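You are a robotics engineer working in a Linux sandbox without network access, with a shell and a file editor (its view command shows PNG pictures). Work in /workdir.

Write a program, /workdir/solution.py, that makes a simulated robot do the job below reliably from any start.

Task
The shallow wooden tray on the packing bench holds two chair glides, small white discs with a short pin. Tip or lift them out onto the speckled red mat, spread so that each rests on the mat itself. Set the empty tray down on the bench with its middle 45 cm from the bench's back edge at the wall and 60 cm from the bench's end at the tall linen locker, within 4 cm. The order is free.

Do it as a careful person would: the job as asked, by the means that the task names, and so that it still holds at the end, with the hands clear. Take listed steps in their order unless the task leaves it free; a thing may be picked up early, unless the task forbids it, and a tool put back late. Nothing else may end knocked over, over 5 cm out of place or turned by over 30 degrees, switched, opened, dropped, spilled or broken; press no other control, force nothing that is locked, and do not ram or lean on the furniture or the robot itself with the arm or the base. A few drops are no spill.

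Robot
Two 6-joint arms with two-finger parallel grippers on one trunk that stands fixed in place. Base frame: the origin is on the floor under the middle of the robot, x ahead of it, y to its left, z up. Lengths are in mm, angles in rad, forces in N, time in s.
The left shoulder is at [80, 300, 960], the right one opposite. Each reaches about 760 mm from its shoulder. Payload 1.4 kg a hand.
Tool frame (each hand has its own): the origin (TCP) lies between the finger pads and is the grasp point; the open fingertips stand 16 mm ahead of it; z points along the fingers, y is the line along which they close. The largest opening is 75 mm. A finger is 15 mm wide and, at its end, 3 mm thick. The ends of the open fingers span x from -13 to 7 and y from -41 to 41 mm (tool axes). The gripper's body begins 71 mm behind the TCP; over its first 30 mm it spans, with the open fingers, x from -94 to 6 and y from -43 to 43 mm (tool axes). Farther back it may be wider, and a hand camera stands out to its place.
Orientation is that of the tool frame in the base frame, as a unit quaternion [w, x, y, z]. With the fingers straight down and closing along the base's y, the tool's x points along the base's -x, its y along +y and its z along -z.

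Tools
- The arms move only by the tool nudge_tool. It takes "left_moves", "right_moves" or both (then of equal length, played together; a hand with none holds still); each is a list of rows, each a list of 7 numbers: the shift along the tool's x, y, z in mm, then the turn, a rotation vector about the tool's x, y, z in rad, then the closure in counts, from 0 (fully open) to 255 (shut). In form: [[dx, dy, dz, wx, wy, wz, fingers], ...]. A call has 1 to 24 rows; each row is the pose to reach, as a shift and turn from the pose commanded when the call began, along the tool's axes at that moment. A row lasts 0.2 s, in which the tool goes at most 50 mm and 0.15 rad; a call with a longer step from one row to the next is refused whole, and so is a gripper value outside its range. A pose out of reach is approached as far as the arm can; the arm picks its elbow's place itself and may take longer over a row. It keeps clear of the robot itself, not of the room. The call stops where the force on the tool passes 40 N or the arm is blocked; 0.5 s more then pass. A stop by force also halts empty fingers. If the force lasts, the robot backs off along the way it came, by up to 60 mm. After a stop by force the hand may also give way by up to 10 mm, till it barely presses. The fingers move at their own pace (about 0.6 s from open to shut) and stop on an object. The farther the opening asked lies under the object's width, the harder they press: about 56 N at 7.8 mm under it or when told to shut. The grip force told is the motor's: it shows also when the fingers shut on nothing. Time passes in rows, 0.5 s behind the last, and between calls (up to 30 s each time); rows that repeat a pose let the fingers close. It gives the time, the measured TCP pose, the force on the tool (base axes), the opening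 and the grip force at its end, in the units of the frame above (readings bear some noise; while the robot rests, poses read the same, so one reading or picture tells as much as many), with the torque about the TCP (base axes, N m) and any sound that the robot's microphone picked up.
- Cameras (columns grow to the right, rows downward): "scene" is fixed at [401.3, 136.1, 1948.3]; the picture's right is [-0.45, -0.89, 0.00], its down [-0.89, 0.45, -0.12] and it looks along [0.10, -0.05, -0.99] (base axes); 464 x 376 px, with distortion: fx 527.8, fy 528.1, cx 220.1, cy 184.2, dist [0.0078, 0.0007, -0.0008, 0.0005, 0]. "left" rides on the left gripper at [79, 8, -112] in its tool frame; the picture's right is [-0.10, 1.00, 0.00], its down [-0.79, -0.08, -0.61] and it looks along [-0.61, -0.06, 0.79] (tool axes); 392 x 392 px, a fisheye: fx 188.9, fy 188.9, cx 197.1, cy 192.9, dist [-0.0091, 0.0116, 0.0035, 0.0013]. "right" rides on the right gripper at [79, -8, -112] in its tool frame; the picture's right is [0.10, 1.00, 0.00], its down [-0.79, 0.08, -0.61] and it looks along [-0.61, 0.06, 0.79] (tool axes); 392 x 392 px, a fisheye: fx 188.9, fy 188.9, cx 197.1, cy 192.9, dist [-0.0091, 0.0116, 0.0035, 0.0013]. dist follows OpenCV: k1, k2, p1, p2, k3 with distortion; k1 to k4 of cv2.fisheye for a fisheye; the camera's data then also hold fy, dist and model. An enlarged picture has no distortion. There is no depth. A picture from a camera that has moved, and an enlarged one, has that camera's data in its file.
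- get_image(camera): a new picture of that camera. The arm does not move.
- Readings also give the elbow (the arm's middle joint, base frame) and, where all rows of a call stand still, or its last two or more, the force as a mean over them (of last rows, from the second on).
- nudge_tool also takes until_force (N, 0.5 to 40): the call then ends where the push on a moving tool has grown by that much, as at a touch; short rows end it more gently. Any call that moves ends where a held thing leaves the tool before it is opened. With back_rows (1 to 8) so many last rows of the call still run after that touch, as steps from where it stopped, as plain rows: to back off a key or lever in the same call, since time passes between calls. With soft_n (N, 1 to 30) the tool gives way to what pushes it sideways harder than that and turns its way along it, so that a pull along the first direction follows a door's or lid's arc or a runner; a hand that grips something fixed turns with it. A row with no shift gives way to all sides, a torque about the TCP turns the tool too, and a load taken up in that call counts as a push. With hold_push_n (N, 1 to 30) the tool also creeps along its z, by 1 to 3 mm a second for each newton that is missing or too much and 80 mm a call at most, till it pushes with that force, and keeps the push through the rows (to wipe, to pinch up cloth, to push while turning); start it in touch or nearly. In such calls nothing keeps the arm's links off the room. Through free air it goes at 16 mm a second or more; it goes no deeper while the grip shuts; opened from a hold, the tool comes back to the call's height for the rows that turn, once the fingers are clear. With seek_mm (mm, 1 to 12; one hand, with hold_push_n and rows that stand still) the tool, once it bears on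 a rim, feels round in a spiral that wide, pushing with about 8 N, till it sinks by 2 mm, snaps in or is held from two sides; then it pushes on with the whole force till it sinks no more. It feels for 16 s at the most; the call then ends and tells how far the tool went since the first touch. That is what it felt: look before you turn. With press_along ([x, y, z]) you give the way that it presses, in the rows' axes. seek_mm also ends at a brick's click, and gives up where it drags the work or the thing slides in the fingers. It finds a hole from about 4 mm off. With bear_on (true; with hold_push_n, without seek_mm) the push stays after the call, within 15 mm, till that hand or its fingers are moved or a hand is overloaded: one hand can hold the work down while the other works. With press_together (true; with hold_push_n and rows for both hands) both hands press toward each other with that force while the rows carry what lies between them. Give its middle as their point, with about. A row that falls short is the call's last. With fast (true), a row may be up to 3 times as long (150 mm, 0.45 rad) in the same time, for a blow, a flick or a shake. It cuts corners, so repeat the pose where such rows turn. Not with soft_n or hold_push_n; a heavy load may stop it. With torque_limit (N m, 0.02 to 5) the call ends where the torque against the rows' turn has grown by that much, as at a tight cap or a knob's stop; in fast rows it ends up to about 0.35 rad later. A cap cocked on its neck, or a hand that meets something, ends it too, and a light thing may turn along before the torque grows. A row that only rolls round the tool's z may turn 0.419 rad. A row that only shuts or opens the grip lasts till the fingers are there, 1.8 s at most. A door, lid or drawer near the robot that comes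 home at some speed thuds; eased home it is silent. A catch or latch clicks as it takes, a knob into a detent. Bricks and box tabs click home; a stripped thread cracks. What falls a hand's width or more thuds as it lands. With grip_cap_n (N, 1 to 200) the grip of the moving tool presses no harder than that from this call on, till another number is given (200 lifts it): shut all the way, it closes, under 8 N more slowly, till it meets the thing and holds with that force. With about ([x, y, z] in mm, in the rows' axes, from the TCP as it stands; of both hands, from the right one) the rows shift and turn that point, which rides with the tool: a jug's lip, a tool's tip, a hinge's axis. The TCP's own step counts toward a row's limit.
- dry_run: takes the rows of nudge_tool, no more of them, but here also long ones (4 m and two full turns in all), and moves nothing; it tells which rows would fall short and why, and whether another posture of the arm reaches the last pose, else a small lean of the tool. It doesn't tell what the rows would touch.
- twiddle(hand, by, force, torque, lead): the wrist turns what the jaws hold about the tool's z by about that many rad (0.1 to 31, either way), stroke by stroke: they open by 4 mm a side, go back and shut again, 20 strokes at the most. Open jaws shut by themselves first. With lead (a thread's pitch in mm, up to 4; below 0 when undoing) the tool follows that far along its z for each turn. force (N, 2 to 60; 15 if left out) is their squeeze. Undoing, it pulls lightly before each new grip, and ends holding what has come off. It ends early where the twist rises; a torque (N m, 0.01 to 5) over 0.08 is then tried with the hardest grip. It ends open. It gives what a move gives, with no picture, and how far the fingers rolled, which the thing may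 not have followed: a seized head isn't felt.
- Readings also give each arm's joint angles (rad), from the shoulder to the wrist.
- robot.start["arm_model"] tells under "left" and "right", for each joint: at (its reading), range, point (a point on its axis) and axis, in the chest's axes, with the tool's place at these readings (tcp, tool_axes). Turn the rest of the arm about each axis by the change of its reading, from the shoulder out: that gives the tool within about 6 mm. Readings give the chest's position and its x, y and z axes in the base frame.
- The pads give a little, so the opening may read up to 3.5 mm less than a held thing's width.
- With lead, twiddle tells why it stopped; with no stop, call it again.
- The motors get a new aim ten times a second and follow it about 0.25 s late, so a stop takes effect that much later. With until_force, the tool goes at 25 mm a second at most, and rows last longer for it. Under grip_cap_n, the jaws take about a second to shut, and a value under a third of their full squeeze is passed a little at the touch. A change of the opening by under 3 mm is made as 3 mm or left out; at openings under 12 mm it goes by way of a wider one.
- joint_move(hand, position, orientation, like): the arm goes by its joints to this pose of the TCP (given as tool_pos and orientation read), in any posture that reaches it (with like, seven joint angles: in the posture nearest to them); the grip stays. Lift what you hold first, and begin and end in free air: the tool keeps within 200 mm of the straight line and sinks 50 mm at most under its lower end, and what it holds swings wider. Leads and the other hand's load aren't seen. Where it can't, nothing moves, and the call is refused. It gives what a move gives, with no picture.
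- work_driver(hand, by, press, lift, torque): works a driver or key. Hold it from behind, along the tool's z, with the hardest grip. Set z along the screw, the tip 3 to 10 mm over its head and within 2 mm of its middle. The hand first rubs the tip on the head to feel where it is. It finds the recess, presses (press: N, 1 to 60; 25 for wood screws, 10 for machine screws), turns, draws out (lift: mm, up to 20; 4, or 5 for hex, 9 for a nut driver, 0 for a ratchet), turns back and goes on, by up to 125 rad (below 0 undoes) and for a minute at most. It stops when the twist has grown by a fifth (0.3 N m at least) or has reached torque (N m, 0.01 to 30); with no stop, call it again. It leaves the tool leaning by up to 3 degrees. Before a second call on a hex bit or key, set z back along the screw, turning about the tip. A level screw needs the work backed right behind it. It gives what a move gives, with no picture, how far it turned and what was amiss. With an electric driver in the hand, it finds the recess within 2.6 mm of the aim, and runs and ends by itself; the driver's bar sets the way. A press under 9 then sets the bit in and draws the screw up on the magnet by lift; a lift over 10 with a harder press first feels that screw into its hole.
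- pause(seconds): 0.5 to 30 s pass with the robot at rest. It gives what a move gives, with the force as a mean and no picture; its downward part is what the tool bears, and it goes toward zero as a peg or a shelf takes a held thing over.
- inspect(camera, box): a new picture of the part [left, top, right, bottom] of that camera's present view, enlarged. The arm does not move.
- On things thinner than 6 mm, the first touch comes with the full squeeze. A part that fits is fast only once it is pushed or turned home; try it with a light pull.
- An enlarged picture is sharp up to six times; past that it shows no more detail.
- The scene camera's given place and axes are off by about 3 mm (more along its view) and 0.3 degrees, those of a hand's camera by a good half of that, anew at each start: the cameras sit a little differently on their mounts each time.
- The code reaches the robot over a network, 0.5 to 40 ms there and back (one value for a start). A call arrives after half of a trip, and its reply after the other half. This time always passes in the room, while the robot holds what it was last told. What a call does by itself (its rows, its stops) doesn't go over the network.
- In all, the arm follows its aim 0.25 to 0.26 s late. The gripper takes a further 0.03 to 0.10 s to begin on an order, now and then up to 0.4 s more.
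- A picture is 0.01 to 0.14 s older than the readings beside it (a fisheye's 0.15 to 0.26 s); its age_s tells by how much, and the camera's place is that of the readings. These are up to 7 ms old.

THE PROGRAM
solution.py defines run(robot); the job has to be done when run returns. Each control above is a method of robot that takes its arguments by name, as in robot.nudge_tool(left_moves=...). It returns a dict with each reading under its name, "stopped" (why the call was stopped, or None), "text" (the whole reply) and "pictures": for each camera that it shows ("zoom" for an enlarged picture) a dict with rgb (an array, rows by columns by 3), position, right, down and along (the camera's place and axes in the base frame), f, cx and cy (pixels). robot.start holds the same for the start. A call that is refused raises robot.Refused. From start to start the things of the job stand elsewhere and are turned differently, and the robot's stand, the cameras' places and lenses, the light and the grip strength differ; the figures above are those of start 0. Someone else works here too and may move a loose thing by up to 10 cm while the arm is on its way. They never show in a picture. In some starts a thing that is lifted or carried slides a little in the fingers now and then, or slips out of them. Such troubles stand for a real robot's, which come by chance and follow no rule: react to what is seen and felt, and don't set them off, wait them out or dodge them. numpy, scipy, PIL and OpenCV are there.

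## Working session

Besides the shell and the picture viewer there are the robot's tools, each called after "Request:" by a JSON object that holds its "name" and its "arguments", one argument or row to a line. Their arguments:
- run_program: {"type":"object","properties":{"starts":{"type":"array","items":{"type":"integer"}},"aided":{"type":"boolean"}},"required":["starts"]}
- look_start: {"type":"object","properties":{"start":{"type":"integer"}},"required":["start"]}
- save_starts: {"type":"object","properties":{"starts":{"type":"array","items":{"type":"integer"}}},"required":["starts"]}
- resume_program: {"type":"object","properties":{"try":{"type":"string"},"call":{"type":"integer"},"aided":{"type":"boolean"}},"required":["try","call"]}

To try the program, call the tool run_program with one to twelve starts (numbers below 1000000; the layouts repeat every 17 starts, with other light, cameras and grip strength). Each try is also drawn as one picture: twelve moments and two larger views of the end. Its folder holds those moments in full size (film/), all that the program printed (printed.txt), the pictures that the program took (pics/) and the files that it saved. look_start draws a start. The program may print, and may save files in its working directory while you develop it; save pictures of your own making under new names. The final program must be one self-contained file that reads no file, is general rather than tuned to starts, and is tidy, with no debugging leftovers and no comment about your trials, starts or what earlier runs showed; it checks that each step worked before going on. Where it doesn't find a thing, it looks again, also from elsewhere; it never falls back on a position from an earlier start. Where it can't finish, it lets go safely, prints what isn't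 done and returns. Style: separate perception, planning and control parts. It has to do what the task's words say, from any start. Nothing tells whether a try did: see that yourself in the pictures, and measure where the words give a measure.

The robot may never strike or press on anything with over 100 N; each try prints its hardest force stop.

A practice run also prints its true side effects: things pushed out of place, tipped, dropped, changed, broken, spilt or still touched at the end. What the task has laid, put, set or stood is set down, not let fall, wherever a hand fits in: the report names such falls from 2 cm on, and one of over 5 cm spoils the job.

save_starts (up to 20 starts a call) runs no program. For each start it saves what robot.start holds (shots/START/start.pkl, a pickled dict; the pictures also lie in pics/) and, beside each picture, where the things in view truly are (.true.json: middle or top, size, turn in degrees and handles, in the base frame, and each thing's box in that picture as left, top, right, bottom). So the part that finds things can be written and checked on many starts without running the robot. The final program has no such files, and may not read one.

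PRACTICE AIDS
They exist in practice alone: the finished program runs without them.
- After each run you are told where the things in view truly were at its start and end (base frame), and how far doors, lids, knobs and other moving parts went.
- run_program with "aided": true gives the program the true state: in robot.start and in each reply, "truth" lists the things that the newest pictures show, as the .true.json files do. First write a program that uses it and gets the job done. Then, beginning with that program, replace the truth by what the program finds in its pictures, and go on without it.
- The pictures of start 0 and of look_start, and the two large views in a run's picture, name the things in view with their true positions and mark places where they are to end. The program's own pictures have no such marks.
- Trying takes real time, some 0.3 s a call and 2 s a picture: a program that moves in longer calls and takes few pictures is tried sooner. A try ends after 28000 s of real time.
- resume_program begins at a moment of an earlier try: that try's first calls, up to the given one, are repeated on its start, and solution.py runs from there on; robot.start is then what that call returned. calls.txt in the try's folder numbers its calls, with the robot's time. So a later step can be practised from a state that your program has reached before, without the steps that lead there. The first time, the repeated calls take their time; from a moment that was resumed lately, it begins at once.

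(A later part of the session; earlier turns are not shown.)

```bash
cd /workdir && cat src/d_things.py
```

```text
# ---------------------------------------------------------------------------------------------
# Perception: tray, glides and free room
# ---------------------------------------------------------------------------------------------

def circle(count):
    angles = np.arange(count) * 2 * np.pi / count
    return np.column_stack([np.cos(angles), np.sin(angles)])


def rings(*profile):
    """Points on level circles, each given as (radius, height)."""
    return np.vstack([np.column_stack([radius * circle(48), np.full(48, height)])
                      for radius, height in profile])


WHOLE_OUTLINE, LEAST_OUTLINE = 42.0, 11.0      # seen lengths of a glide's outline
GLIDE_PARTS = (
    rings((DISC_RADIUS - GLIDE_FILLET, 0), (DISC_RADIUS, GLIDE_FILLET),
          (DISC_RADIUS, DISC_HEIGHT - GLIDE_FILLET), (DISC_RADIUS - GLIDE_FILLET, DISC_HEIGHT)),
    rings((PIN_RADIUS, DISC_HEIGHT), (PIN_RADIUS, GLIDE_HEIGHT - GLIDE_FILLET),
          (PIN_RADIUS - GLIDE_FILLET, GLIDE_HEIGHT)))


def find_tray(view, height, around, reach):
    """The tray's place, or None. It is wood on wood, so its edges show only as shading."""
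    centre = np.array([around[0], around[1], height])
    wood = ndimage.binary_erosion(view.wood)
    edges = ((TRAY_HEIGHT, 0.0, 0), (TRAY_HEIGHT, TRAY_WALL, 0), (0.0, TRAY_TAPER, 1),
             (TRAY_FLOOR, TRAY_WALL + TRAY_TAPER, -1))

    def score_at(grid, step):
        shade = cv2.GaussianBlur(np.log(view.light + 10), (0, 0), 0.4 * step * view.scale(centre))
        axes = unit(np.array([grid[1, 0] - grid[0, 0], grid[0, 1] - grid[0, 0]]))
        sides = np.zeros((2, 2) + grid.shape[:2])
        for level, margin, facing in edges:
            pixels = view.project(grid + (height + level) * UP)
            values, usable = pick(shade, pixels), pick(wood, pixels) > 0.9
            for axis in (0, 1):
                window = np.ones(2)
                window[1 - axis] = 0.8 * TRAY_SIZE[1 - axis] / step
                slope = np.gradient(values, step, axis=axis) * usable
                strength = np.minimum(np.abs(box_mean(slope, window)), 0.06)
                for side, sign in enumerate((-1, 1)):
                    distance = TRAY_SIZE[axis] / 2 - margin
                    toward_eye = sign * (view.eye - grid) @ axes[axis] > distance
                    shown = 1 if facing == 0 else toward_eye == (facing > 0)
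                    sides[axis, side] += shown * np.roll(
                        strength, -sign * round(distance / step), axis)
        return np.sqrt(np.sqrt(sides.prod(axis=(0, 1))))

    score, place = coarse_to_fine(score_at, centre, reach, 2.5)
    return place if score > 0.04 else None


def find_glides(view, height):
    """Middles of the glide-sized pale spots that lie on wood or on the mat, clearest first."""
    ground = view.wood | view.red
    depth = cv2.distanceTransform((view.lit & ~ground).astype(np.uint8), cv2.DIST_L2, 5)
    depth = cv2.GaussianBlur(depth, (0, 0), 1.0)
    peaks = np.argwhere((depth == ndimage.maximum_filter(depth, 5)) & (depth > 1.2))
    spots = []
    for row, column in peaks:
        pixel = np.array([column, row], float)
        point = view.point_at(pixel, height + GLIDE_MIDDLE)
        if point is None or not all(low < value < high
                                    for value, (low, high) in zip(point, WORK_AREA)):
            continue
        radius = DISC_RADIUS * view.scale(point)
        around = (pixel + 1.7 * radius * circle(24))[None]
        framed = pick(ground, around).mean()
        pale = view.light[row, column] > 0.8 * np.median(pick(view.light, around))
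        if 0.35 < depth[row, column] / radius < 1.2 and framed > 0.65 and pale:
            spots.append((framed + depth[row, column] / radius, point, pixel, radius))
    glides = []
    for spot in sorted(spots, key=lambda spot: -spot[0]):
        if all(np.linalg.norm(spot[2] - other[2]) > 1.4 * other[3] for other in glides):
            glides.append(spot)
    return [spot[1] for spot in glides]


@dataclass
class Glide:
    foot: np.ndarray       # the point under the disc's middle on what the glide rests on
    tilt: np.ndarray       # level rotation vector that leads from upright to how it lies
    seen: float = 0.0      # length of its outline that a view has confirmed

    @property
    def upright(self):
        return np.linalg.norm(self.tilt) < 0.5

    def parts(self):
        """Points on the disc and on the pin."""
        rotation = turn([*self.tilt, 0.0])
        parts = [(part - DISC_HEIGHT / 2 * UP) @ rotation.T for part in GLIDE_PARTS]
        lowest = min(part[:, 2].min() for part in parts)
        return [part + self.foot - lowest * UP for part in parts]


def pale_outlines(view, point):
    """Pixels, about 0.5 mm apart, on the outlines of the colourless spots near a point."""
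    pixel, scale = view.project(point), view.scale(point)
    colour = np.maximum(view.warmth, view.redness)
    rows, columns = np.indices(colour.shape)
    near = np.hypot(columns - pixel[0], rows - pixel[1]) < 2.6 * DISC_RADIUS * scale
    if not near.any():
        return np.zeros((0, 2))
    bright = view.light > 0.45 * np.median(view.light[near])
    pale = near & bright & (colour < 0.68 * np.percentile(colour[near], 70))
    brush = cv2.getStructuringElement(cv2.MORPH_ELLIPSE, (round(2 * scale) | 1,) * 2)
    spots = cv2.morphologyEx(pale.astype(np.uint8), cv2.MORPH_OPEN, brush)
    outlines = [np.zeros((0, 2))]
    for contour in cv2.findContours(spots, cv2.RETR_EXTERNAL, cv2.CHAIN_APPROX_NONE)[0]:
        pixels = contour[:, 0].astype(float)
        normals = unit((np.roll(pixels, -4, axis=0) - np.roll(pixels, 4, axis=0))[:, ::-1] * (-1, 1))
        chosen = np.arange(0, len(pixels), 0.45 * scale).astype(int)
        pixels, found = trace_edges(colour, bright, pixels[chosen], normals[chosen], 3.0)
        outlines.append(pixels[found])
    return np.vstack(outlines)


def fit_glide(view, pixels, guess, spread):
    """Fit a glide's outline to those of the pixels that agree with it.

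    The tray's wall may hide much of a glide, so the guess counts too, by its spread in mm.
    """
    middle = guess.foot + DISC_HEIGHT * UP
    normals, scale = circle(48).T, view.scale(middle)

    def gaps(glide, pixels):
        reach = [(view.project(part) @ normals).max(axis=0) for part in glide.parts()]
        return np.min([(pixels @ normals - limit).max(axis=-1) for limit in reach], axis=0) / scale

    steps = np.arange(-10.0, 10.1, 0.8) * scale
    shifts = np.stack(np.meshgrid(steps, steps), axis=-1).reshape(-1, 2)
    votes = np.exp(-(gaps(guess, pixels - shifts[:, None]) / 0.7) ** 2).sum(axis=1)
    ray = view.ray(view.project(middle) + shifts[votes.argmax()])
    shift = view.eye + ray * np.linalg.norm(middle - view.eye) - middle

    prior = np.append(guess.foot, guess.tilt)
    spread = np.append(spread, [0.03 if guess.upright else 0.3] * 2)

    def residuals(values):
        errors = gaps(Glide(values[:3], values[3:]), pixels)
        return np.append(softened(errors, 0.35) / 0.7, (values - prior) / spread)

    values = least_squares(residuals, np.append(guess.foot + shift, guess.tilt), x_scale=spread,
                           max_nfev=20).x
    glide = Glide(values[:3], values[3:])
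    glide.seen = 0.5 * (np.abs(gaps(glide, pixels)) < 0.4).sum()
    return glide


def identify_glide(view, foot):
    """The glide, upright or tipped over, that a close view shows near foot."""
    pixels, spread = pale_outlines(view, foot + DISC_HEIGHT * UP), (8.0, 8.0, 3.0)
    upright = fit_glide(view, pixels, Glide(foot, np.zeros(2)), spread)
    if upright.seen > WHOLE_OUTLINE:
        return upright
    tipped = max((fit_glide(view, pixels, Glide(foot, tilt), spread)
                  for tilt in TIPPED_OVER * circle(10)), key=lambda glide: glide.seen)
    return tipped if tipped.seen > max(WHOLE_OUTLINE, 1.3 * upright.seen) else upright


class Layout:
    """What one view shows of the tray, the mat and the glides."""

    def __init__(self, view, state, tray):
        self.view, self.tray, self.mat = view, tray, state["mat"]
        self.height, self.front = state["height"][0], state["front"]
        self.glides = []
        for point in find_glides(view, self.height):
            foot = self.support(point)
            middle = view.point_at(view.project(point), foot + DISC_HEIGHT)
            self.glides.append(np.append(middle[:2], foot))

    def in_tray(self, point):
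        return self.tray is not None and inset(self.tray, TRAY_SIZE, point) > 0

    def on_mat(self, point, margin=0.0):
        return inset(self.mat, MAT_SIZE, point) > margin

    def support(self, point):
        """The height of what lies under a point."""
        return self.height + (TRAY_FLOOR if self.in_tray(point) else MAT_HEIGHT * self.on_mat(point))

    def behind_front(self, points):
        return points @ direction(self.front[1]) - self.front[0]

    def room(self, points):
        """How far points on the bench are from its edge and from all that is not wood."""
        step, area = 2.0, np.array(WORK_AREA)
        grid = plane_grid(area.mean(axis=1), 0.0, np.ptp(area, axis=1) / 2, step, self.height)
        behind = self.behind_front(grid)
        free = np.where(behind > 5.0, self.view.sample(self.view.wood, grid) > 0.5, behind > -12.0)
        free = ~ndimage.binary_opening(~free, iterations=2)
        index = np.moveaxis(points[..., :2] - grid[0, 0, :2], -1, 0) / step
        return step * ndimage.map_coordinates(ndimage.distance_transform_edt(free), index, order=1)


# ---------------------------------------------------------------------------------------------
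# Perception: the cameras
# ---------------------------------------------------------------------------------------------

HAND_SPREAD = [0.05] * 3 + [8.0] * 3
HAND_DRIFT = [0.02] * 3 + [5.0] * 3
MAT_SPREAD = [10.0, 10.0, 0.1]


def tool_pose(reply, hand):
    w, x, y, z = reply[hand + "_orientation"]
    return make_pose(Rotation.from_quat([x, y, z, w]).as_matrix(), reply[hand + "_tool_pos"])


class Eyes:
    """Takes the pictures and keeps the state up to date."""

    def __init__(self, robot):
        self.robot = robot
        pictures = robot.start["pictures"]
        self.gains = {camera: white_balance(picture) for camera, picture in pictures.items()}
        self.mounts = {hand: np.linalg.inv(tool_pose(robot.start, hand)) @ camera_pose(pictures[hand])
                       for hand in HANDS}
        self.tray = None
        self.state = {"height": np.array([USUAL_BENCH_HEIGHT]),
                      **{hand: np.zeros(6) for hand in HANDS}}

    @property
    def height(self):
        return self.state["height"][0]

    def _view(self, camera, picture):
        view = View(camera, picture, self.gains[camera], self.mounts.get(camera))
        view.correct(self.state)
        return view

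    def picture(self, camera):
        return self._view(camera, self.robot.get_image(camera=camera)["pictures"][camera])

    def enlarge(self, view, point, radius):
        """An enlarged view of what lies within radius of a point."""
        half = radius * view.scale(point)
        size = np.array(view.light.shape[::-1])
        pixel = np.clip(view.project(point), half, size - half)
        box = [round(value) for value in (*(pixel - half), *(pixel + half))]
        return self._view(view.camera, self.robot.inspect(camera=view.camera, box=box)["pictures"]["zoom"])

    def anchor(self, view):
        """Take the bench's front edge and the mat from a view. Tells whether both were seen."""
        front, mat = find_front_edge(view, self.height), find_mat(view, self.height)
        if front is None or mat is None:
            return False
        self.state.update(front=front, mat=mat)
        adjust([view], self.state, {"front": [20.0, 0.05, 1.0], "mat": MAT_SPREAD}, (4, 2))
        return True

    def calibrate(self, view):
        """Find a hand's pose error from its first view of the bench."""
        self.state[view.camera] = aim_hand(view, self.state)
        adjust([view], self.state, {view.camera: HAND_SPREAD}, (8, 4, 2))
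        view.correct(self.state)

    def measure_bench(self, views):
        """Fit the bench's edges to all views together. Tells whether all were seen."""
        edges = find_far_edges([view for view in views if view.camera in HANDS], self.state)
        if edges is None:
            return False
        self.state.update(edges)
        spreads = {"front": [10.0, 0.03, 4.0], "back": [30.0], "end": [30.0], "mat": MAT_SPREAD,
                   **{hand: HAND_SPREAD for hand in HANDS}}
        adjust(views, self.state, spreads, (5, 3, 2))
        return True

    def look(self, camera, tray_near=None, tray_reach=40.0):
        """A new layout. The mat and the hand's pose error are found anew for it."""
        view = self.picture(camera)
        mat = find_mat(view, self.height)
        if mat is not None:
            self.state["mat"] = mat
        spreads = {"mat": MAT_SPREAD, **({camera: HAND_DRIFT} if camera in HANDS else {})}
        adjust([view], self.state, spreads, (6, 3, 2))
        view.correct(self.state)
        if tray_near is not None:
            self.tray = find_tray(view, self.height, tray_near, tray_reach)
        return Layout(view, self.state, self.tray)

    def identify(self, view, foot):
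        return identify_glide(self.enlarge(view, foot + DISC_HEIGHT * UP, 32.0), foot)

    def track(self, hand, glide):
        """The glide as the hand's camera now shows it, after a short move."""
        middle = glide.foot + DISC_HEIGHT * UP
        view = self.enlarge(self.picture(hand), middle, 32.0)
        return fit_glide(view, pale_outlines(view, middle), glide, (2.5, 2.5, 2.5))
```

```bash
cd /workdir && cat src/e_plan.py src/f_control.py
```

```text
# ---------------------------------------------------------------------------------------------
# Planning
# ---------------------------------------------------------------------------------------------

PADS = make_pose(position=(2.5, 0.0, 12.5))    # where the pads grip, in the tool's frame
PADS_OVER_TIPS = 5.0                           # height of that point over the fingers' ends
PITCHES = np.radians([40, 44, 47, 50])         # leaning farther, the hand's camera hangs too low
STRAIGHTEST_ELBOW = 0.42
REACH_TO_SPARE = 12.0
GLIDE_LIFT, TRAY_LIFT = 30.0, 16.0
MAT_MARGIN, GLIDE_SPACING = 20.0, 36.0


def hand_pose(position, heading, pitch):
    """Fingers that close sideways and lean from straight down toward heading by pitch."""
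    return make_pose(turn(heading * UP) @ turn([0.0, -pitch, 0.0]) @ np.diag([-1.0, 1.0, -1.0]),
                     position)


class Kinematics:
    """An arm's geometry, and the error between its tool's pose as read and as it truly is."""

    def __init__(self, start, hand, state):
        model, chest = start["arm_model"][hand], np.array(start["chest position"])
        self.hand, self.state = hand, state
        self.moving = np.linalg.norm(model["axis"], axis=1) > 0
        self.axes = unit(np.array(model["axis"])[self.moving])
        self.points = np.array(model["point"])[self.moving] + chest
        self.rest = np.array(model["at"])[self.moving]
        self.low, self.high = np.array(model["range"])[self.moving].T
        self.low[2] = STRAIGHTEST_ELBOW
        self.tool = make_pose(np.array(model["tool_axes"]).T, np.array(model["tcp"]) + chest)

    def forward(self, joints):
        """The tool's pose, and how each joint shifts and turns it."""
        chain, axes, points = np.eye(4), [], []
        for axis, point, angle in zip(self.axes, self.points, joints - self.rest):
            axes.append(chain[:3, :3] @ axis)
            points.append(transform(chain, point))
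            rotation = turn(axis * angle)
            chain = chain @ make_pose(rotation, point - rotation @ point)
        pose = chain @ self.tool
        return pose, np.hstack([np.cross(axes, pose[:3, 3] - points), 200 * np.array(axes)]).T

    def solve(self, target, joints):
        """The joint angles near the given ones that bring the tool to a pose, or None."""
        for _ in range(20):
            pose, jacobian = self.forward(joints)
            error = np.append(target[:3, 3] - pose[:3, 3],
                              200 * pose[:3, :3] @ turn_between(pose, target))
            if np.linalg.norm(error) < 0.1:
                return joints
            change = np.linalg.solve(jacobian.T @ jacobian + np.eye(6), jacobian.T @ error)
            joints = np.clip(joints + change / max(1.0, np.abs(change).max() / 0.4),
                             self.low, self.high)
        return None

    def pads_at(self, tool):
        return tool @ small_pose(self.state[self.hand]) @ PADS

    def tool_for(self, pads):
        return pads @ np.linalg.inv(self.pads_at(np.eye(4)))

    def distance(self, points):
        return np.linalg.norm((points - self.points[0])[..., :2], axis=-1)

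    def bearing(self, point):
        x, y, _ = point - self.points[0]
        return np.arctan2(y, x)

    def facing(self, point, pitch):
        """The pose of the pads at a point, with the hand in line with the arm."""
        return hand_pose(point, self.bearing(point), pitch)

    def reaches(self, pads, lift, spare=REACH_TO_SPARE):
        """Whether the pads get to a pose and to lift above it, with some reach to spare."""
        farthest = shifted(pads, spare * direction(self.bearing(pads[:3, 3])) + lift * UP)
        return self.solve(self.tool_for(farthest), self.rest) is not None


@dataclass
class GlideMove:
    hand: str
    pitch: float
    heading: float         # of the hand where it picks the glide up
    source: np.ndarray
    target: np.ndarray
    to_mat: bool


@dataclass
class TrayMove:
    hand: str
    grip: np.ndarray       # pose of the pads in the tray's frame
    stops: list            # places of the tray, from where it stands to its goal


def mat_spots(layout, others):
    """Places for a glide on the mat, away from its edge and from other glides, best first."""
    spots = plane_grid(layout.mat, layout.mat[2], MAT_SIZE / 2 - MAT_MARGIN, 5.0,
                       layout.height + MAT_HEIGHT).reshape(-1, 3)
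    margin = np.minimum(inset(layout.mat, MAT_SIZE, spots), layout.behind_front(spots))
    spacing = np.full(len(spots), np.inf)
    for other in others:
        spacing = np.minimum(spacing, np.linalg.norm((spots - other)[:, :2], axis=1))
    quality = np.minimum(margin - MAT_MARGIN, spacing - GLIDE_SPACING)
    return spots[quality > -0.1], np.minimum(quality[quality > -0.1], 15.0)


def best_spot(arm, pitch, spots, quality, spare=REACH_TO_SPARE):
    """Index of the best spot in reach, of equally good ones the nearest, or None."""
    distance, too_far = arm.distance(spots), np.inf
    for index in np.argsort(0.01 * distance - quality):
        if distance[index] < too_far:
            if arm.reaches(arm.facing(spots[index] + PIN_MIDDLE * UP, pitch), GLIDE_LIFT, spare):
                return index
            too_far = distance[index] - 1.0
    return None


def handover_spots(layout, arms):
    """Free places on the bench, rated by how near they are to both arms."""
    spots = plane_grid(layout.mat, 0.0, (200, 250), 10.0, layout.height).reshape(-1, 3)
    free = (layout.room(spots) > 30.0) & (inset(layout.tray, TRAY_SIZE, spots) < -30.0)
    return spots[free], -np.max([arm.distance(spots[free]) for arm in arms], axis=0)


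def pick_heading(layout, glide, arm, pitch):
    """The hand's heading for a glide, or None if it is out of reach. Next to a wall of the tray
    the hand turns square to it, as far as the arm allows, so that both fingers fit in."""
    bearing = arm.bearing(glide)
    cramped = abs(inset(layout.tray, TRAY_SIZE, glide)) < 2 * DISC_RADIUS
    for share in (1.0, 0.5, 0.0) if cramped else (0.0,):
        heading = bearing + share * wrap(layout.tray[2] - bearing, np.pi / 2)
        if arm.reaches(hand_pose(glide + PIN_MIDDLE * UP, heading, pitch), GLIDE_LIFT):
            return heading
    return None


def plan_glide(layout, glide, others, arms):
    """How a glide gets to the mat, or first to a place where the other hand takes it over."""
    for to_mat in (True, False):
        spots, quality = mat_spots(layout, others) if to_mat else handover_spots(layout, arms)
        options = []
        for arm in arms:
            for pitch in PITCHES:
                index = best_spot(arm, pitch, spots, quality)
                heading = pick_heading(layout, glide, arm, pitch)
                if index is not None and heading is not None:
                    move = GlideMove(arm.hand, pitch, heading, glide, spots[index], to_mat)
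                    options.append((quality[index] - 0.6 * np.degrees(pitch), move))
        if options:
            return max(options, key=lambda option: option[0])[1]
    raise Trouble("a glide lies out of reach")


def tray_goal(state):
    """Where the job wants the tray's middle."""
    return transform(bench_pose(state), (state["back"][0] - FROM_BACK_EDGE,
                                         state["end"][0] + FROM_LOCKER_END, 0.0))


def room_around_tray(layout, places):
    """For each place, the least free room around a tray that stands there."""
    outlines = [rectangle_points(place, TRAY_SIZE, layout.height, np.linspace(-1, 1, 15))[0]
                for place in places]
    return layout.room(np.array(outlines)).min(axis=1)


def tray_stops(layout, goal):
    """The tray's way to the roomiest place close to the goal: first across the bench, then along
    it, with its long side along the front edge."""
    yaw = layout.tray[2] + wrap(layout.front[1] + np.pi / 2 - layout.tray[2], np.pi)
    places = plane_grid(goal, 0.0, (15, 15), 3.0, yaw).reshape(-1, 3)
    offsets = np.linalg.norm((places - goal)[:, :2], axis=1)
    score = np.minimum(room_around_tray(layout, places), 30.0) - 0.3 * offsets
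    end = places[np.where(offsets <= 15.0, score, -np.inf).argmax()]
    along = direction(layout.front[1] + np.pi / 2)
    return [layout.tray, end + along * (along @ (layout.tray - end)), end]


def plan_tray(layout, goal, arms):
    """Pinch one of the tray's short walls, as near to its middle as an arm can."""
    stops = tray_stops(layout, goal)
    forward = np.sign(wrap(layout.front[1] - stops[-1][2]))
    for off_middle in (0.0, 15.0, 30.0):
        for pitch in (np.radians(35), *PITCHES):
            for arm in arms:
                side = forward * np.sign(-arm.points[0][1])
                point = (side * (TRAY_SIZE[0] - TRAY_WALL) / 2, -forward * off_middle,
                         TRAY_FLOOR + PADS_OVER_TIPS)
                grip = hand_pose(point, forward * np.pi / 2, pitch)
                if all(arm.reaches(flat_pose(stop, layout.height) @ grip, 30.0) for stop in stops):
                    return TrayMove(arm.hand, grip, stops)
    raise Trouble("the tray stands out of reach")


# ---------------------------------------------------------------------------------------------
# Control
# ---------------------------------------------------------------------------------------------

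WIDEST_OPENING = 75.0
GRIP_FORCE = 25.0
MOST_ROWS = 24
USUAL_LEAD = np.array([0.003, 0.015, 0.006, 0.006, 0.006, 0.006])
SAFE_HEIGHT = 110.0                            # over the bench; above it the arm moves by joints


def between(start, end, share):
    return make_pose(start[:3, :3] @ turn(share * turn_between(start, end)),
                     start[:3, 3] + share * (end[:3, 3] - start[:3, 3]))


class Arm:
    """Moves one hand by the true pose of its pads.

    Friction makes each joint stop short of its command. So the command leads in the sense in
    which the joint travels, by an amount that is learnt from the moves so far.
    """

    def __init__(self, robot, hand, state):
        self.robot, self.hand, self.state = robot, hand, state
        self.kinematics = Kinematics(robot.start, hand, state)
        self.side = np.sign(self.kinematics.points[0][1])
        self.leads = np.array([-USUAL_LEAD, USUAL_LEAD])
        self.rising = np.zeros(6, bool)
        self.opening = WIDEST_OPENING
        self.parked = False
        self._read(robot.start)
        self.command = self.reading

    def _read(self, reply):
        self.reading = tool_pose(reply, self.hand)
        self.joints = np.array(reply[self.hand + "_joint angles"])[self.kinematics.moving]
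        self.width = reply[self.hand + "_width"]

    @property
    def pads(self):
        return self.kinematics.pads_at(self.reading)

    @property
    def lead(self):
        return np.where(self.rising, self.leads[1], self.leads[0])

    def _send(self, commands, **options):
        closure = round(255 * (1 - self.opening / WIDEST_OPENING))
        for first in range(0, len(commands), MOST_ROWS):
            batch = commands[first:first + MOST_ROWS]
            rows = [[*transform(np.linalg.inv(self.command), pose[:3, 3]).tolist(),
                     *turn_between(self.command, pose).tolist(), closure] for pose in batch]
            reply = self.robot.nudge_tool(**{self.hand + "_moves": rows}, **options)
            self._read(reply)
            self.command = self.reading if reply["stopped"] else batch[-1]
            if reply["stopped"]:
                raise Trouble(f"the {self.hand} arm was stopped: {reply['stopped']}")

    def move(self, pads, step=20.0, learn=True):
        """Bring the pads to a pose along a straight line, slowing down toward its end."""
        start, kinematics = self.pads, self.kinematics
        length = max(np.linalg.norm((pads - start)[:3, 3]),
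                     200 * np.linalg.norm(turn_between(start, pads)))
        shares = np.sin(np.linspace(0, np.pi / 2, 2 + int(1.6 * length / step))[1:])
        path = [kinematics.solve(self.reading, self.joints)]
        path[0] = self.joints if path[0] is None else path[0]
        for share in shares:
            path.append(kinematics.solve(kinematics.tool_for(between(start, pads, share)), path[-1]))
            if path[-1] is None:
                raise Trouble(f"the {self.hand} arm does not reach that far")
        mark, commands, driven = path[0], [], np.zeros(6, bool)
        for joints in path[1:]:
            travels = np.abs(joints - mark) > 0.002
            self.rising = np.where(travels, joints > mark, self.rising)
            mark, driven = np.where(travels, joints, mark), driven | travels
            if not commands:
                commands.append(kinematics.forward(path[0] + self.lead)[0])
            commands.append(kinematics.forward(joints + self.lead)[0])
        self.parked = False
        self._send(commands + commands[-1:])
        if learn:
            shortfall = np.clip(path[-1] - self.joints, -0.01, 0.01)
            self.leads[self.rising.astype(int), np.arange(6)] += 0.6 * shortfall * driven

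    def settle(self, pads, tolerance, step=10.0):
        """Move to a pose, and again while the pads are farther from it than tolerance."""
        for _ in range(3):
            self.move(pads, step)
            if np.linalg.norm((self.pads - pads)[:3, 3]) < tolerance:
                break

    def touch_down(self, pads, first=3.0):
        """Lower the pads to a pose, and on till the hand rests on something.

        The arm is soft, so it bears on it with only a few newtons; it also creeps outward then,
        which the commands make up for. Gives how far above the pose it has come to rest.
        """
        down = -UP - 0.5 * direction(self.kinematics.bearing(pads[:3, 3]))
        for beyond in np.arange(first, 17.0, 3.0):
            self.move(shifted(pads, beyond * down), step=7.0, learn=False)
            above = (self.pads - pads)[2, 3]
            if above + beyond > max(1.5, min(beyond, 4.0)):
                break
        return above

    def set_opening(self, opening):
        self.opening = opening
        self._send([self.command], grip_cap_n=GRIP_FORCE)
        self._send([self.command])

    def rise(self):
        """Draw the hand up and back to where nothing on the bench is near."""
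        for height, back in ((45.0, 5.0), (SAFE_HEIGHT, 50.0)):
            pads = self.pads
            lift = self.state["height"][0] + height - pads[2, 3]
            if lift > 10.0:
                inward = -direction(self.kinematics.bearing(pads[:3, 3]))
                self.move(shifted(pads, lift * UP + back * inward))

    def swing_to(self, tool):
        """Go by the joints, through free air, to a pose of the tool as read."""
        self.rise()
        x, y, z, w = Rotation.from_matrix(tool[:3, :3]).as_quat().tolist()
        before = self.joints
        reply = self.robot.joint_move(hand=self.hand, position=tool[:3, 3].tolist(),
                                      orientation=[w, x, y, z])
        self._read(self.robot.pause(seconds=0.5))
        self.command, self.rising = self.reading if reply["stopped"] else tool, self.joints > before
        self.parked = False
        if reply["stopped"]:
            raise Trouble(f"the {self.hand} arm was stopped: {reply['stopped']}")

    def park(self):
        if not self.parked:
            self.swing_to(hand_pose((290.0, 330.0 * self.side, 1040.0), 0.0, 0.2))
            self.parked = True
```

```bash
cd /workdir && cat src/g_job.py src/z_debug.py dev/build.sh dev/ed.py dev/result.py dev/notes.py dev/pics.py
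```

```text
# ---------------------------------------------------------------------------------------------
# The job
# ---------------------------------------------------------------------------------------------

# Poses from which a hand overlooks the bench: hand, position, heading, pitch.
VIEWPOINTS = (("left", (470.0, 120.0, 1130.0), -0.25, 0.6),
              ("right", (470.0, -150.0, 1130.0), 0.3, 0.6),
              ("left", (520.0, 200.0, 1150.0), -0.1, 0.5),
              ("right", (520.0, -60.0, 1150.0), 0.3, 0.5))
MOST_STEPS = 16
GOAL_TOLERANCE = 27.0
PIN_OPENING, DISC_OPENING, WALL_OPENING = 17.0, 36.0, 30.0


class Job:
    def __init__(self, robot):
        self.robot = robot
        self.eyes = Eyes(robot)
        self.arms = {hand: Arm(robot, hand, self.eyes.state) for hand in HANDS}
        self.kinematics = [arm.kinematics for arm in self.arms.values()]
        self.usual_errors = {}
        self.troubles = 0
        self.undone = ["the bench has not been measured"]

    def use(self, hand):
        """The arm of that name, with the other one out of its way."""
        for arm in self.arms.values():
            if arm.hand != hand:
                arm.park()
        return self.arms[hand]

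    def overlook(self, viewpoint):
        hand, *pose = viewpoint
        self.use(hand).swing_to(hand_pose(*pose))
        return hand

    def survey(self):
        """Measure the bench and both hands' pose errors."""
        eyes = self.eyes
        for arm in self.arms.values():
            arm.park()
        scene = eyes.picture("scene")
        views = [scene] if eyes.anchor(scene) else []
        for viewpoints in (VIEWPOINTS[1::-1], VIEWPOINTS[:1:-1]):
            for viewpoint in viewpoints:
                view = eyes.picture(self.overlook(viewpoint))
                if views or eyes.anchor(view):
                    eyes.calibrate(view)
                    views.append(view)
            if views and eyes.measure_bench(views):
                self.usual_errors = {hand: eyes.state[hand] for hand in HANDS}
                return
        raise Trouble("the mat or the bench's edges are not to be seen")

    def observe(self):
        """Look, from elsewhere if need be, till the tray and both glides are seen."""
        best = None
        for viewpoint in VIEWPOINTS:
            hand = self.overlook(viewpoint)
            self.eyes.state[hand] = self.usual_errors[hand]
            layout = self.eyes.look(hand, tray_near=(self.eyes.state["front"][0] + 90, 150.0),
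                                    tray_reach=260.0)
            if layout.tray is None:
                continue
            sure = [glide for glide in layout.glides if layout.in_tray(glide) or layout.on_mat(glide)]
            for glide in layout.glides:
                if (len(sure) < GLIDE_COUNT and not any(glide is other for other in sure)
                        and self.eyes.identify(layout.view, glide).seen > WHOLE_OUTLINE):
                    sure.append(glide)
            layout.glides = sure[:GLIDE_COUNT]
            if best is None or len(layout.glides) > len(best.glides):
                best = layout
            if len(best.glides) == GLIDE_COUNT:
                break
        if best is None:
            raise Trouble("the tray is not to be seen")
        return best

    def pick_glide(self, arm, move):
        """Grip an upright glide by its pin, any other by its disc. Gives the height of the pads
        over its foot."""
        arm.opening = PIN_OPENING
        above = move.source + 100.0 * UP - 30.0 * direction(move.heading)
        arm.move(hand_pose(above, move.heading, move.pitch), step=28.0)
        layout = self.eyes.look(arm.hand)
        foot = min(layout.glides, key=lambda foot: np.linalg.norm(foot - move.source), default=None)
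        if foot is None or np.linalg.norm(foot - move.source) > 20.0:
            raise Trouble("the glide is no longer where it was")
        glide = self.eyes.identify(layout.view, foot)
        hang = PIN_MIDDLE if glide.upright else PADS_OVER_TIPS + 1.0
        arm.opening = PIN_OPENING if glide.upright else DISC_OPENING
        for _ in range(4):
            if glide.seen < LEAST_OUTLINE:
                raise Trouble("the glide is not to be made out")
            hover = hand_pose(glide.foot + 30.0 * UP, move.heading, move.pitch)
            miss = (arm.pads - hover)[:3, 3]
            if np.linalg.norm(miss[:2]) < 4.0 and abs(miss[2]) < 6.0:
                break
            arm.move(hover, step=14.0)
            glide = self.eyes.track(arm.hand, glide)
        grip = hand_pose(glide.foot + hang * UP, move.heading, move.pitch)
        arm.move(grip, step=7.0, learn=False)
        if (arm.pads - grip)[2, 3] > 2.0 and arm.touch_down(grip, first=1.0) > 5.5:
            raise Trouble("a finger came down on something")
        arm.set_opening(0.0)
        if arm.width < 3.0:
            raise Trouble("the fingers missed the glide")
        return hang

    def move_glide(self, move, layout, others):
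        arm = self.use(move.hand)
        hang = self.pick_glide(arm, move)
        held = arm.width
        carry = (layout.height + TRAY_FLOOR + GLIDE_LIFT + hang) * UP
        arm.settle(shifted(arm.pads, carry - arm.pads[2, 3] * UP), 5.0)
        spot = move.target
        for _ in range(4):
            arm.move(arm.kinematics.facing(spot * (1, 1, 0) + carry, move.pitch))
            if arm.width < 3.0:
                raise Trouble("the glide slipped out")
            if not move.to_mat:
                break
            layout = self.eyes.look(arm.hand)
            spots, quality = mat_spots(layout, others + list(filter(layout.on_mat, layout.glides)))
            quality -= 0.5 * np.linalg.norm(spots - spot, axis=1)
            index = best_spot(arm.kinematics, move.pitch, spots, quality, spare=3.0)
            if index is None:
                raise Trouble("no free spot on the mat is in reach")
            spot = spots[index]
            if np.linalg.norm((spot - arm.pads[:3, 3])[:2]) < 15.0:
                break
        arm.touch_down(arm.kinematics.facing(spot + hang * UP, move.pitch))
        arm.set_opening(held + 12.0)
        arm.rise()

    def move_tray(self, move, layout):
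        arm, tray = self.use(move.hand), layout.tray
        arm.opening = WALL_OPENING
        for height, back in ((70.0, 25.0), (30.0, 0.0)):
            grip = flat_pose(tray, layout.height) @ move.grip
            inward = -direction(arm.kinematics.bearing(grip[:3, 3]))
            arm.move(shifted(grip, height * UP + back * inward), step=25.0)
            seen = self.eyes.look(arm.hand, tray_near=tray, tray_reach=120.0).tray
            if seen is None or np.linalg.norm((seen - tray)[:2]) > 25.0:
                raise Trouble("the tray is no longer where it was")
            tray = np.append(seen[:2], tray[2] + wrap(seen[2] - tray[2], np.pi))
        grip = flat_pose(tray, layout.height) @ move.grip
        if arm.touch_down(grip) > 9.0:
            raise Trouble("a finger came down on the tray's rim")
        arm.set_opening(0.0)
        if arm.width < 0.5:
            raise Trouble("the fingers missed the tray's wall")
        hold = np.linalg.inv(flat_pose(tray, layout.height)) @ arm.pads
        for stop in [tray] + move.stops[1:]:
            arm.settle(flat_pose(stop, layout.height + TRAY_LIFT) @ hold, 5.0, step=14.0)
            if arm.width < 0.5:
                raise Trouble("the tray slipped out")
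        arm.touch_down(flat_pose(move.stops[-1], layout.height) @ hold)
        arm.set_opening(WALL_OPENING)
        arm.rise()

    def step(self):
        """Look at the bench and do the next thing. Tells whether there was any."""
        layout = self.observe()
        placed = []
        for glide in layout.glides:
            if layout.on_mat(glide, 0.8 * DISC_RADIUS) and all(
                    np.linalg.norm(glide - other) > 2 * DISC_RADIUS for other in placed):
                placed.append(glide)
        loose = [glide for glide in layout.glides if not any(glide is other for other in placed)]
        goal = tray_goal(self.eyes.state)
        tray_placed = np.linalg.norm((layout.tray - goal)[:2]) < GOAL_TOLERANCE
        self.undone = ([f"{GLIDE_COUNT - len(placed)} of the glides not on the mat"]
                       * (len(placed) < GLIDE_COUNT) + ["the tray is not in its place"] * (not tray_placed))
        if loose:
            loose.sort(key=lambda glide: np.linalg.norm((glide - layout.mat)[:2]))
            glide = loose[self.troubles // 2 % len(loose)]
            self.move_glide(plan_glide(layout, glide, placed, self.kinematics), layout, placed)
        elif not tray_placed:
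            self.move_tray(plan_tray(layout, goal, self.kinematics), layout)
        return bool(loose) or not tray_placed

    def let_go(self):
        """Set down whatever a hand still holds, right where it is."""
        for arm in self.arms.values():
            if arm.opening == 0.0:
                if arm.width > 0.5:
                    arm.touch_down(shifted(arm.pads, (self.eyes.height + 15.0 - arm.pads[2, 3]) * UP))
                arm.set_opening(arm.width + 15.0)

    def run(self):
        for _ in range(MOST_STEPS):
            try:
                self.let_go()
                if not self.usual_errors:
                    self.survey()
                if not self.step():
                    break
            except (Trouble, self.robot.Refused) as trouble:
                self.troubles += 1
                print("Trying again:", trouble)
        self.let_go()
        for arm in self.arms.values():
            arm.park()
        print("Not done: " + "; ".join(self.undone) if self.undone else "Done.")


def run(robot):
    Job(robot).run()


# ---- debug layer (never part of the final program) ----
import pickle as _pk, traceback as _tb
np.set_printoptions(precision=1,suppress=True,linewidth=220)
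LOG=[]; NOTES=[]
def note(*a): NOTES.append('%d: '%len(LOG)+' '.join(str(x) for x in a))
class _Spy:
    def __init__(s,robot): s._r=robot; s.start=robot.start; s.Refused=robot.Refused; LOG.append(('start',{},robot.start)); s.last=robot.start
    def __getattr__(s,name):
        def f(**k):
            r=getattr(s._r,name)(**k)
            if 'left_tool_pos' in r: s.last=r
            LOG.append((name,k,dict(r,last={a:b for a,b in s.last.items() if a not in('pictures','truth','arm_model')})))
            if r.get('stopped'): note('STOP',r['text'][:300])
            return r
        return f
def _wrap(cls,name,fn):
    old=getattr(cls,name)
    def new(self,*a,**k):
        r=old(self,*a,**k); fn(self,r,*a,**k); return r
    setattr(cls,name,new)
def _mv(s,r,pads,step=20,learn=True):
    e=(s.pads-pads)[:3,3]; b=s.kinematics.bearing(pads[:3,3]); e=turn(-b*UP)@e
    note('  move',s.hand[0],pads[:3,3],'err(h,s,z)',e,'' if learn else 'T','lead',(s.lead*1000).round().astype(int),'w',s.width,'J3 %.2f'%s.joints[2])
_wrap(Arm,'move',_mv)
_wrap(Arm,'touch_down',lambda s,r,*a,**k:note(' touch above %.1f'%r))
_wrap(Arm,'set_opening',lambda s,r,o:note(' opening',o,'->',s.width,'grip',LOG[-1][2][s.hand+'_grip_force']))
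_wrap(Eyes,'look',lambda s,r,c,**k:note(' look',c,'mat',r.mat*[1,1,57.3],'tray',None if r.tray is None else r.tray*[1,1,57.3],'gl',*r.glides[:3],'E',s.state.get(c,np.zeros(6))*([57.3]*3+[1]*3)))
_wrap(Eyes,'identify',lambda s,r,v,f:note(' fit',f,'->',r.foot,r.tilt*57.3,r.seen))
_wrap(Eyes,'track',lambda s,r,h,g:note(' track',g.foot,'->',r.foot,r.tilt*57.3,r.seen))
_wrap(Job,'survey',lambda s,r:note('survey goal',tray_goal(s.eyes.state),{k:v for k,v in s.eyes.state.items() if k in('front','back','end')}))
_pg,_pt=plan_glide,plan_tray
def plan_glide(*a):
    m=_pg(*a); note('PLAN',m.hand,round(np.degrees(m.pitch)),m.source,m.target,m.to_mat); return m
def plan_tray(*a):
    m=_pt(*a); note('PLAN tray',m.hand,m.grip[:3,3],round(np.degrees(np.arccos(-m.grip[2,2]))),*m.stops); return m
_print=print
def print(*a): note('PRINT',*a); _print(len(LOG),*a)
_run=run
def run(robot):
    try: _run(_Spy(robot))
    except Exception: _print(_tb.format_exc()[-900:]); note(_tb.format_exc())
    finally:
        _pk.dump(LOG,open('log.pkl','wb')); open('notes.txt','w').write('\n'.join(NOTES)+'\n')
#!/bin/bash
cd /workdir; cat src/[a-y]_*.py > dev/sol.py
if [ "$1" = final ]; then cp dev/sol.py solution.py; fi
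if [ "$1" = debug ]; then cat dev/sol.py src/z_debug.py $2 > solution.py; fi
def sub(path,a,b):
    path='/workdir/src/'+path; s=open(path).read(); assert s.count(a)==1,(path,s.count(a),a); open(path,'w').write(s.replace(a,b))
def span(path,a,b,new):
    path='/workdir/src/'+path; s=open(path).read(); i=s.index(a); j=s.index(b,i) if b else len(s); open(path,'w').write(s[:i]+new+s[j:])
import pickle,sys,glob,numpy as np,re
np.set_printoptions(precision=0,suppress=True,linewidth=220)
for d in sorted(glob.glob(f'/workdir/runs/{sys.argv[1]}*'),key=lambda d:(d.split('/')[-1][:3],int(d.split('start')[-1]))):
    N=open(d+'/notes.txt').read().split('\n')
    plans=[' '.join(l.split()[2:4]) for l in N if 'PLAN' in l and 'tray' not in l]
    plans+=['T'+l.split()[3][0]+re.search(r'\] (\d+) ',l).group(1) for l in N if 'PLAN tray' in l]
    print(d.split('/')[-1],plans,'touch',[l.split()[-1] for l in N if 'touch' in l],'w',[l.split()[4] for l in N if 'opening 0.0' in l])
    for l in N:
        if ('PRINT' in l and 'Done' not in l) or 'STOP' in l or 'Error' in l: print('     ',l[:200])
import pickle,sys,re,numpy as np
run=sys.argv[1]; lo,hi=map(int,sys.argv[2:4])
L=pickle.load(open(f'/workdir/runs/{run}/log.pkl','rb'))
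N={}
for l in open(f'/workdir/runs/{run}/notes.txt'):
    if re.match(r'\d+:',l): N.setdefault(int(l.split(':')[0]),[]).append(l.rstrip())
old=None
for i,(n,k,r) in enumerate(L):
    if not lo<=i+1<=hi: continue
    for l in N.get(i+1,[]): print(re.sub(r' +',' ',re.sub(r'lead \[.*?\]','',l).replace('err(h,s,z)','e'))[:190])
    T=sorted((t['name'][:3],*map(round,t['centre']),round(t['yaw']),round(t.get('tilt',0))) for t in r.get('truth',[]) if t['name'] in('chair glide','capsule dish','scouring pad'))
    if T and T!=old: print('     T',i+1,*[t for t in T if not old or t not in old]); old=T
import pickle,cv2,numpy as np,sys
# usage: pics.py run:i,j,k run:...   (indices as in notes = log index + 1)
ims=[]
for a in sys.argv[1:]:
    run,idx=a.split(':'); L=pickle.load(open(f'/workdir/runs/{run}/log.pkl','rb'))
    for part in idx.split(','):
        lo,hi=(map(int,part.split('-')) if '-' in part else (int(part),)*2)
        for i in range(lo,hi+1):
            for c,p in L[i-1][2].get('pictures',{}).items():
                c=np.zeros((392,392,3),np.uint8); im=p['rgb'][:392,:392,::-1]; c[:im.shape[0],:im.shape[1]]=im
                cv2.putText(c,f'{run[-7:]} {i}',(5,385),0,0.6,(0,255,0),1); ims.append(c)
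while len(ims)%4: ims.append(ims[0]*0)
cv2.imwrite('/workdir/view/a.png',np.vstack([np.hstack(ims[i:i+4]) for i in range(0,len(ims),4)]))
```

```bash
cd /workdir && ls runs && cd dev && python notes.py 011_start1 0 200 | tail -120
```

```text
002_start9
003_start9
004_start10
005_start10
006_start11
006_start4
007_start17
007_start19
007_start24
007_start27
007_start28
007_start31
009_start17
010_start10
010_start16
010_start4
010_start5
011_start1
011_start16
011_start4
     T 1 ('cap', 570, 120, 869, 90, 0) ('cha', 570, 90, 871, 90, 0) ('cha', 570, 150, 871, 90, 0) ('sco', 577, -78, 865, 1, 0)
4: move r [ 390.3 -299.2 905. ] e [-0.2 0. 0.3] w 74.9 J3 1.57
5: move r [ 340.1 -299.3 970. ] e [-0.7 0.4 -0. ] w 74.9 J3 1.59
16: survey goal [544.2 280.9 860. ] {'front': array([469.4, 0. , 31.9]), 'back': array([994.5]), 'end': array([-319.8])}
19: look left mat [573.7 -77.7 0.6] tray [563.5 126. -89. ] gl [566.1 91.6 864. ] [565.5 152.8 864. ] [ 615.4 -257.6 860. ] E [-0.4 1.6 4.2 1.7 7. 0.1]
19: PLAN left 40 [566.1 91.6 864. ] [533.6 -63.1 869. ] True
20: move l [538.3 103.1 964. ] e [-0.5 0.4 -3. ] w 17.5 J3 1.42
21: look left mat [574. -78.3 0.8] tray [563.5 126. -89. ] gl [565.9 150.8 864. ] [565.7 91.1 864. ] [ 623.3 -217.4 860. ] E [-0.1 1.8 4.1 2. 5.3 2.5]
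22: fit [565.7 91.1 864. ] -> [566. 91.7 865.9] [-0.1 -0.5] 58.0
23: move l [566. 91.7 895.9] e [-2.1 0.5 -2. ] w 17.5 J3 1.45
25: track [566. 91.7 865.9] -> [566.2 91.9 865. ] [-0.5 -0.9] 52.5
26: move l [566.2 91.9 875. ] e [1.1 0.4 1.9] T w 17.5 J3 1.49
     T 27 ('cha', 571, 88, 872, 90, 0)
28: opening 0.0 -> 6.9 grip 26.5
29: move l [569. 91.1 904. ] e [-1.8 0.3 -2.2] w 6.9 J3 1.44
     T 29 ('cha', 569, 89, 895, 89, 1)
30: move l [533.6 -63.1 904. ] e [1.3 2. 1.1] w 6.9 J3 1.05
     T 30 ('cha', 539, -61, 898, 75, 1)
31: look left mat [573.5 -78.6 0.9] tray [563.5 126. -89. ] gl [574.3 -83.8 869. ] E [-0.7 1.8 4. 2.4 8.2 5.7]
32: move l [532.1 -63.3 876. ] e [ 3.6 -0.8 5.3] T w 6.9 J3 1.15
32: touch above 2.3
     T 32 ('cha', 535, -66, 876, 74, 0) ('sco', 577, -78, 864, 1, 0)
     T 33 ('cha', 535, -65, 876, 74, 0)
34: opening 18.9 -> 18.8 grip 0.1
     T 34 ('sco', 577, -78, 865, 1, 0)
35: move l [529.9 -63.2 905. ] e [-0.1 -0.9 0.2] w 18.8 J3 1.13
     T 35 ('cha', 535, -66, 876, 74, 0)
36: move l [489.8 -33.2 970. ] e [ 2.5 -0.7 -0.1] w 18.8 J3 1.26
39: look left mat [573.8 -76.6 0.8] tray [563.4 130.5 -90. ] gl [564.9 153.1 864. ] [530.4 -63.1 869. ] [ 649.7 -217.7 860. ] E [-0.2 1.6 4.3 2.4 6.9 0.1]
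39: PLAN left 44 [564.9 153.1 864. ] [583.6 -61.4 869. ] True
40: move l [536.1 161.5 964. ] e [ 0.8 -1. 1.6] w 18.8 J3 1.63
41: look left mat [573.5 -77.5 0.7] tray [563.4 130.5 -90. ] gl [565.1 152.1 864. ] [530.5 -65.1 869. ] [ 665.4 -248.7 860. ] E [0. 1.9 4. 2.6 5.3 2.2]
42: fit [565.1 152.1 864. ] -> [566.2 152. 864.9] [-0.2 -0.4] 55.0
43: move l [566.2 152. 894.9] e [-0.7 1.2 -0.2] w 18.8 J3 1.68
45: track [566.2 152. 864.9] -> [566.9 151.9 864.1] [-0.6 -0.8] 42.5
46: move l [566.9 151.9 874.1] e [ 2.1 -0.7 2.1] T w 18.8 J3 1.72
47: move l [566.4 152.1 873.1] e [-1.2 -0.3 -1.6] T w 15.8 J3 1.72
     T 47 ('cha', 576, 148, 871, 96, 0)
48: move l [564.9 152.5 870.1] e [ 1.4 -1.2 2.6] T w 15.8 J3 1.74
49: move l [563.5 152.9 867.1] e [ 5.3 -1.4 4.2] T w 15.8 J3 1.75
49: touch above -2.8
     T 49 ('cha', 577, 147, 871, 95, 0)
     T 50 ('cha', 581, 145, 871, 104, 0)
51: opening 0.0 -> 0.0 grip 38.8
51: PRINT Trying again: the fingers missed the glide
     T 52 ('cap', 570, 118, 869, 90, 0) ('cha', 581, 144, 871, 104, 0)
53: opening 15.0 -> 14.9 grip 0.1
54: move l [563.7 151.7 905. ] e [-1.2 -0.6 -0.7] w 14.9 J3 1.71
55: move l [514.5 165.6 970. ] e [-0.4 0.2 1.1] w 14.9 J3 1.77
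58: look left mat [573.6 -77.2 0.8] tray [562.9 127. -90. ] gl [577.8 146.3 864. ] [529.3 -64.2 869. ] [ 616.6 -258.7 860. ] E [-0.4 1.6 4.1 2.2 8.3 0.2]
58: PLAN left 44 [577.8 146.3 864. ] [583.4 -62.1 869. ] True
59: move l [549.1 154.9 964. ] e [ 0.8 -1.1 -0. ] w 18.2 J3 1.57
60: look left mat [573.9 -77.2 0.8] tray [562.9 127. -90. ] gl [574.9 146. 864. ] [530.7 -62.4 869. ] [ 665.3 -255.5 860. ] E [0.1 1.9 4.1 1.8 6. 2.5]
61: fit [574.9 146. 864. ] -> [577.1 146.5 865.6] [-0.1 -0.6] 54.0
62: move l [577.1 146.5 895.6] e [-0.2 2.3 -0.7] w 18.2 J3 1.62
64: track [577.1 146.5 865.6] -> [577.9 146.2 864.9] [-0.4 -0.9] 45.0
65: move l [577.9 146.2 874.9] e [ 1. -0.1 1.9] T w 18.2 J3 1.65
     T 66 ('cha', 582, 143, 872, 104, 0)
67: opening 0.0 -> 6.6 grip 42.7
68: move l [579.5 145.5 904. ] e [-0.6 -0.8 -1. ] w 6.6 J3 1.59
     T 68 ('cha', 581, 143, 897, 104, 0)
69: move l [583.4 -62.1 904. ] e [ 0.1 -0.2 2.7] w 6.6 J3 0.86
     T 69 ('cha', 587, -62, 899, 85, 0)
70: look left mat [575.3 -78.5 0.8] tray [562.9 127. -90. ] gl [531.1 -64.7 869. ] E [-0.9 1.9 4.2 2.1 8.5 6.7]
71: move l [583.9 -62.5 876. ] e [ 6.1 -0.4 2.7] T w 6.6 J3 0.95
     T 71 ('cha', 535, -66, 874, 74, 0) ('cha', 588, -66, 875, 85, 1) ('sco', 577, -78, 863, 1, 0)
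72: move l [582.6 -61.7 873. ] e [ 6.1 -0.1 8.2] T w 6.6 J3 0.99
72: touch above 2.2
     T 72 ('cha', 535, -66, 876, 74, 0) ('cha', 586, -67, 876, 85, 1) ('sco', 577, -78, 864, 1, 0)
     T 73 ('cha', 588, -65, 877, 85, 11) ('sco', 578, -78, 864, 1, 0)
74: opening 18.6 -> 18.8 grip 0.0
     T 74 ('cha', 588, -65, 877, 85, 10)
75: move l [583.5 -62.6 905. ] e [-0. -0.2 -0.5] w 18.8 J3 0.96
     T 75 ('cha', 587, -66, 876, 85, 0)
76: move l [542.3 -34.3 970. ] e [ 0.1 -0.5 -1.5] w 18.8 J3 1.15
79: look left mat [574.3 -77.5 0.5] tray [563.4 128. -90. ] gl [530.2 -64.5 869. ] [582.4 -65.1 869. ] E [-0.3 1.6 4.3 2.4 6.5 0.4]
79: PLAN tray left [-73.5 -0. 9. ] 35 [563.4 128. -1.6] [550.4 128. -1.6] [550.2 268.9 -1.6]
80: move l [538.9 206.3 939. ] e [ 0.9 0.8 -1.4] w 29.7 J3 1.50
81: look left mat [573. -74.4 -0.1] tray [560.9 123. -90. ] gl [579.3 -60.1 869. ] [ 665.9 -248.6 860. ] [530.8 -61.1 869. ] E [-0.1 1.6 4.2 2.2 6.7 3.6]
82: move l [560.9 196.5 899. ] e [2.8 0.8 1. ] w 29.7 J3 1.47
83: look left mat [594.5 -92.6 -90.2] tray [553.4 129. -88. ] gl [578.1 -52.1 869. ] E [ 0. 1.4 3.8 3.1 10. 7.9]
84: move l [549.4 202.7 866. ] e [ 0.9 -1.4 2.1] T w 29.7 J3 1.62
85: move l [547.9 203. 863. ] e [ 2.1 -0.6 3. ] T w 29.7 J3 1.64
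86: move l [546.4 203.3 860. ] e [4.8 0. 4.6] T w 29.7 J3 1.64
86: touch above -4.4
     T 87 ('cap', 572, 120, 869, 92, 0)
88: opening 0.0 -> 2.6 grip 25.8
89: move l [552.4 200.8 880.9] e [-4.3 0.1 -1.7] w 2.6 J3 1.61
     T 89 ('cap', 567, 121, 881, 91, 1)
90: move l [551.8 199.8 880.9] e [-2.2 0.6 -1.4] w 2.6 J3 1.62
     T 90 ('cap', 566, 119, 882, 90, 1)
91: move l [551.6 340.8 880.9] e [ -2.9 -15.7 -2.6] w 2.6 J3 1.69
     T 91 ('cap', 563, 238, 886, 86, 3)
92: move l [551.6 340.8 880.9] e [ -2.8 -15.7 -3.2] w 2.6 J3 1.68
     T 92 ('cap', 563, 237, 885, 87, 3)
93: move l [551.6 340.8 880.9] e [ -2.2 -15.4 -0.8] w 2.6 J3 1.68
     T 93 ('cap', 563, 237, 887, 86, 3)
94: move l [550.1 340.6 861.9] e [ 4.1 -15.1 5.9] T w 2.6 J3 1.72
94: touch above 2.9
     T 94 ('cap', 567, 238, 877, 86, 3)
     T 95 ('cap', 554, 247, 869, 75, 0)
96: opening 30.0 -> 29.7 grip 0.1
97: move l [548.9 346.8 905. ] e [ 0.8 10.4 1.9] w 29.4 J3 1.66
     T 97 ('cap', 546, 254, 869, 70, 0)
98: move l [499.1 351.4 970. ] e [ 1.5 10.8 2.9] w 29.4 J3 1.68
101: look left mat [574.3 -77.8 0.5] tray [538.9 257.5 70. ] gl [530.9 -65.5 869. ] [582.7 -65.7 869. ] [ 614. -254.9 860. ] E [-0.4 1.6 4.2 2.2 7.6 0.2]
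103: PRINT Done.
```

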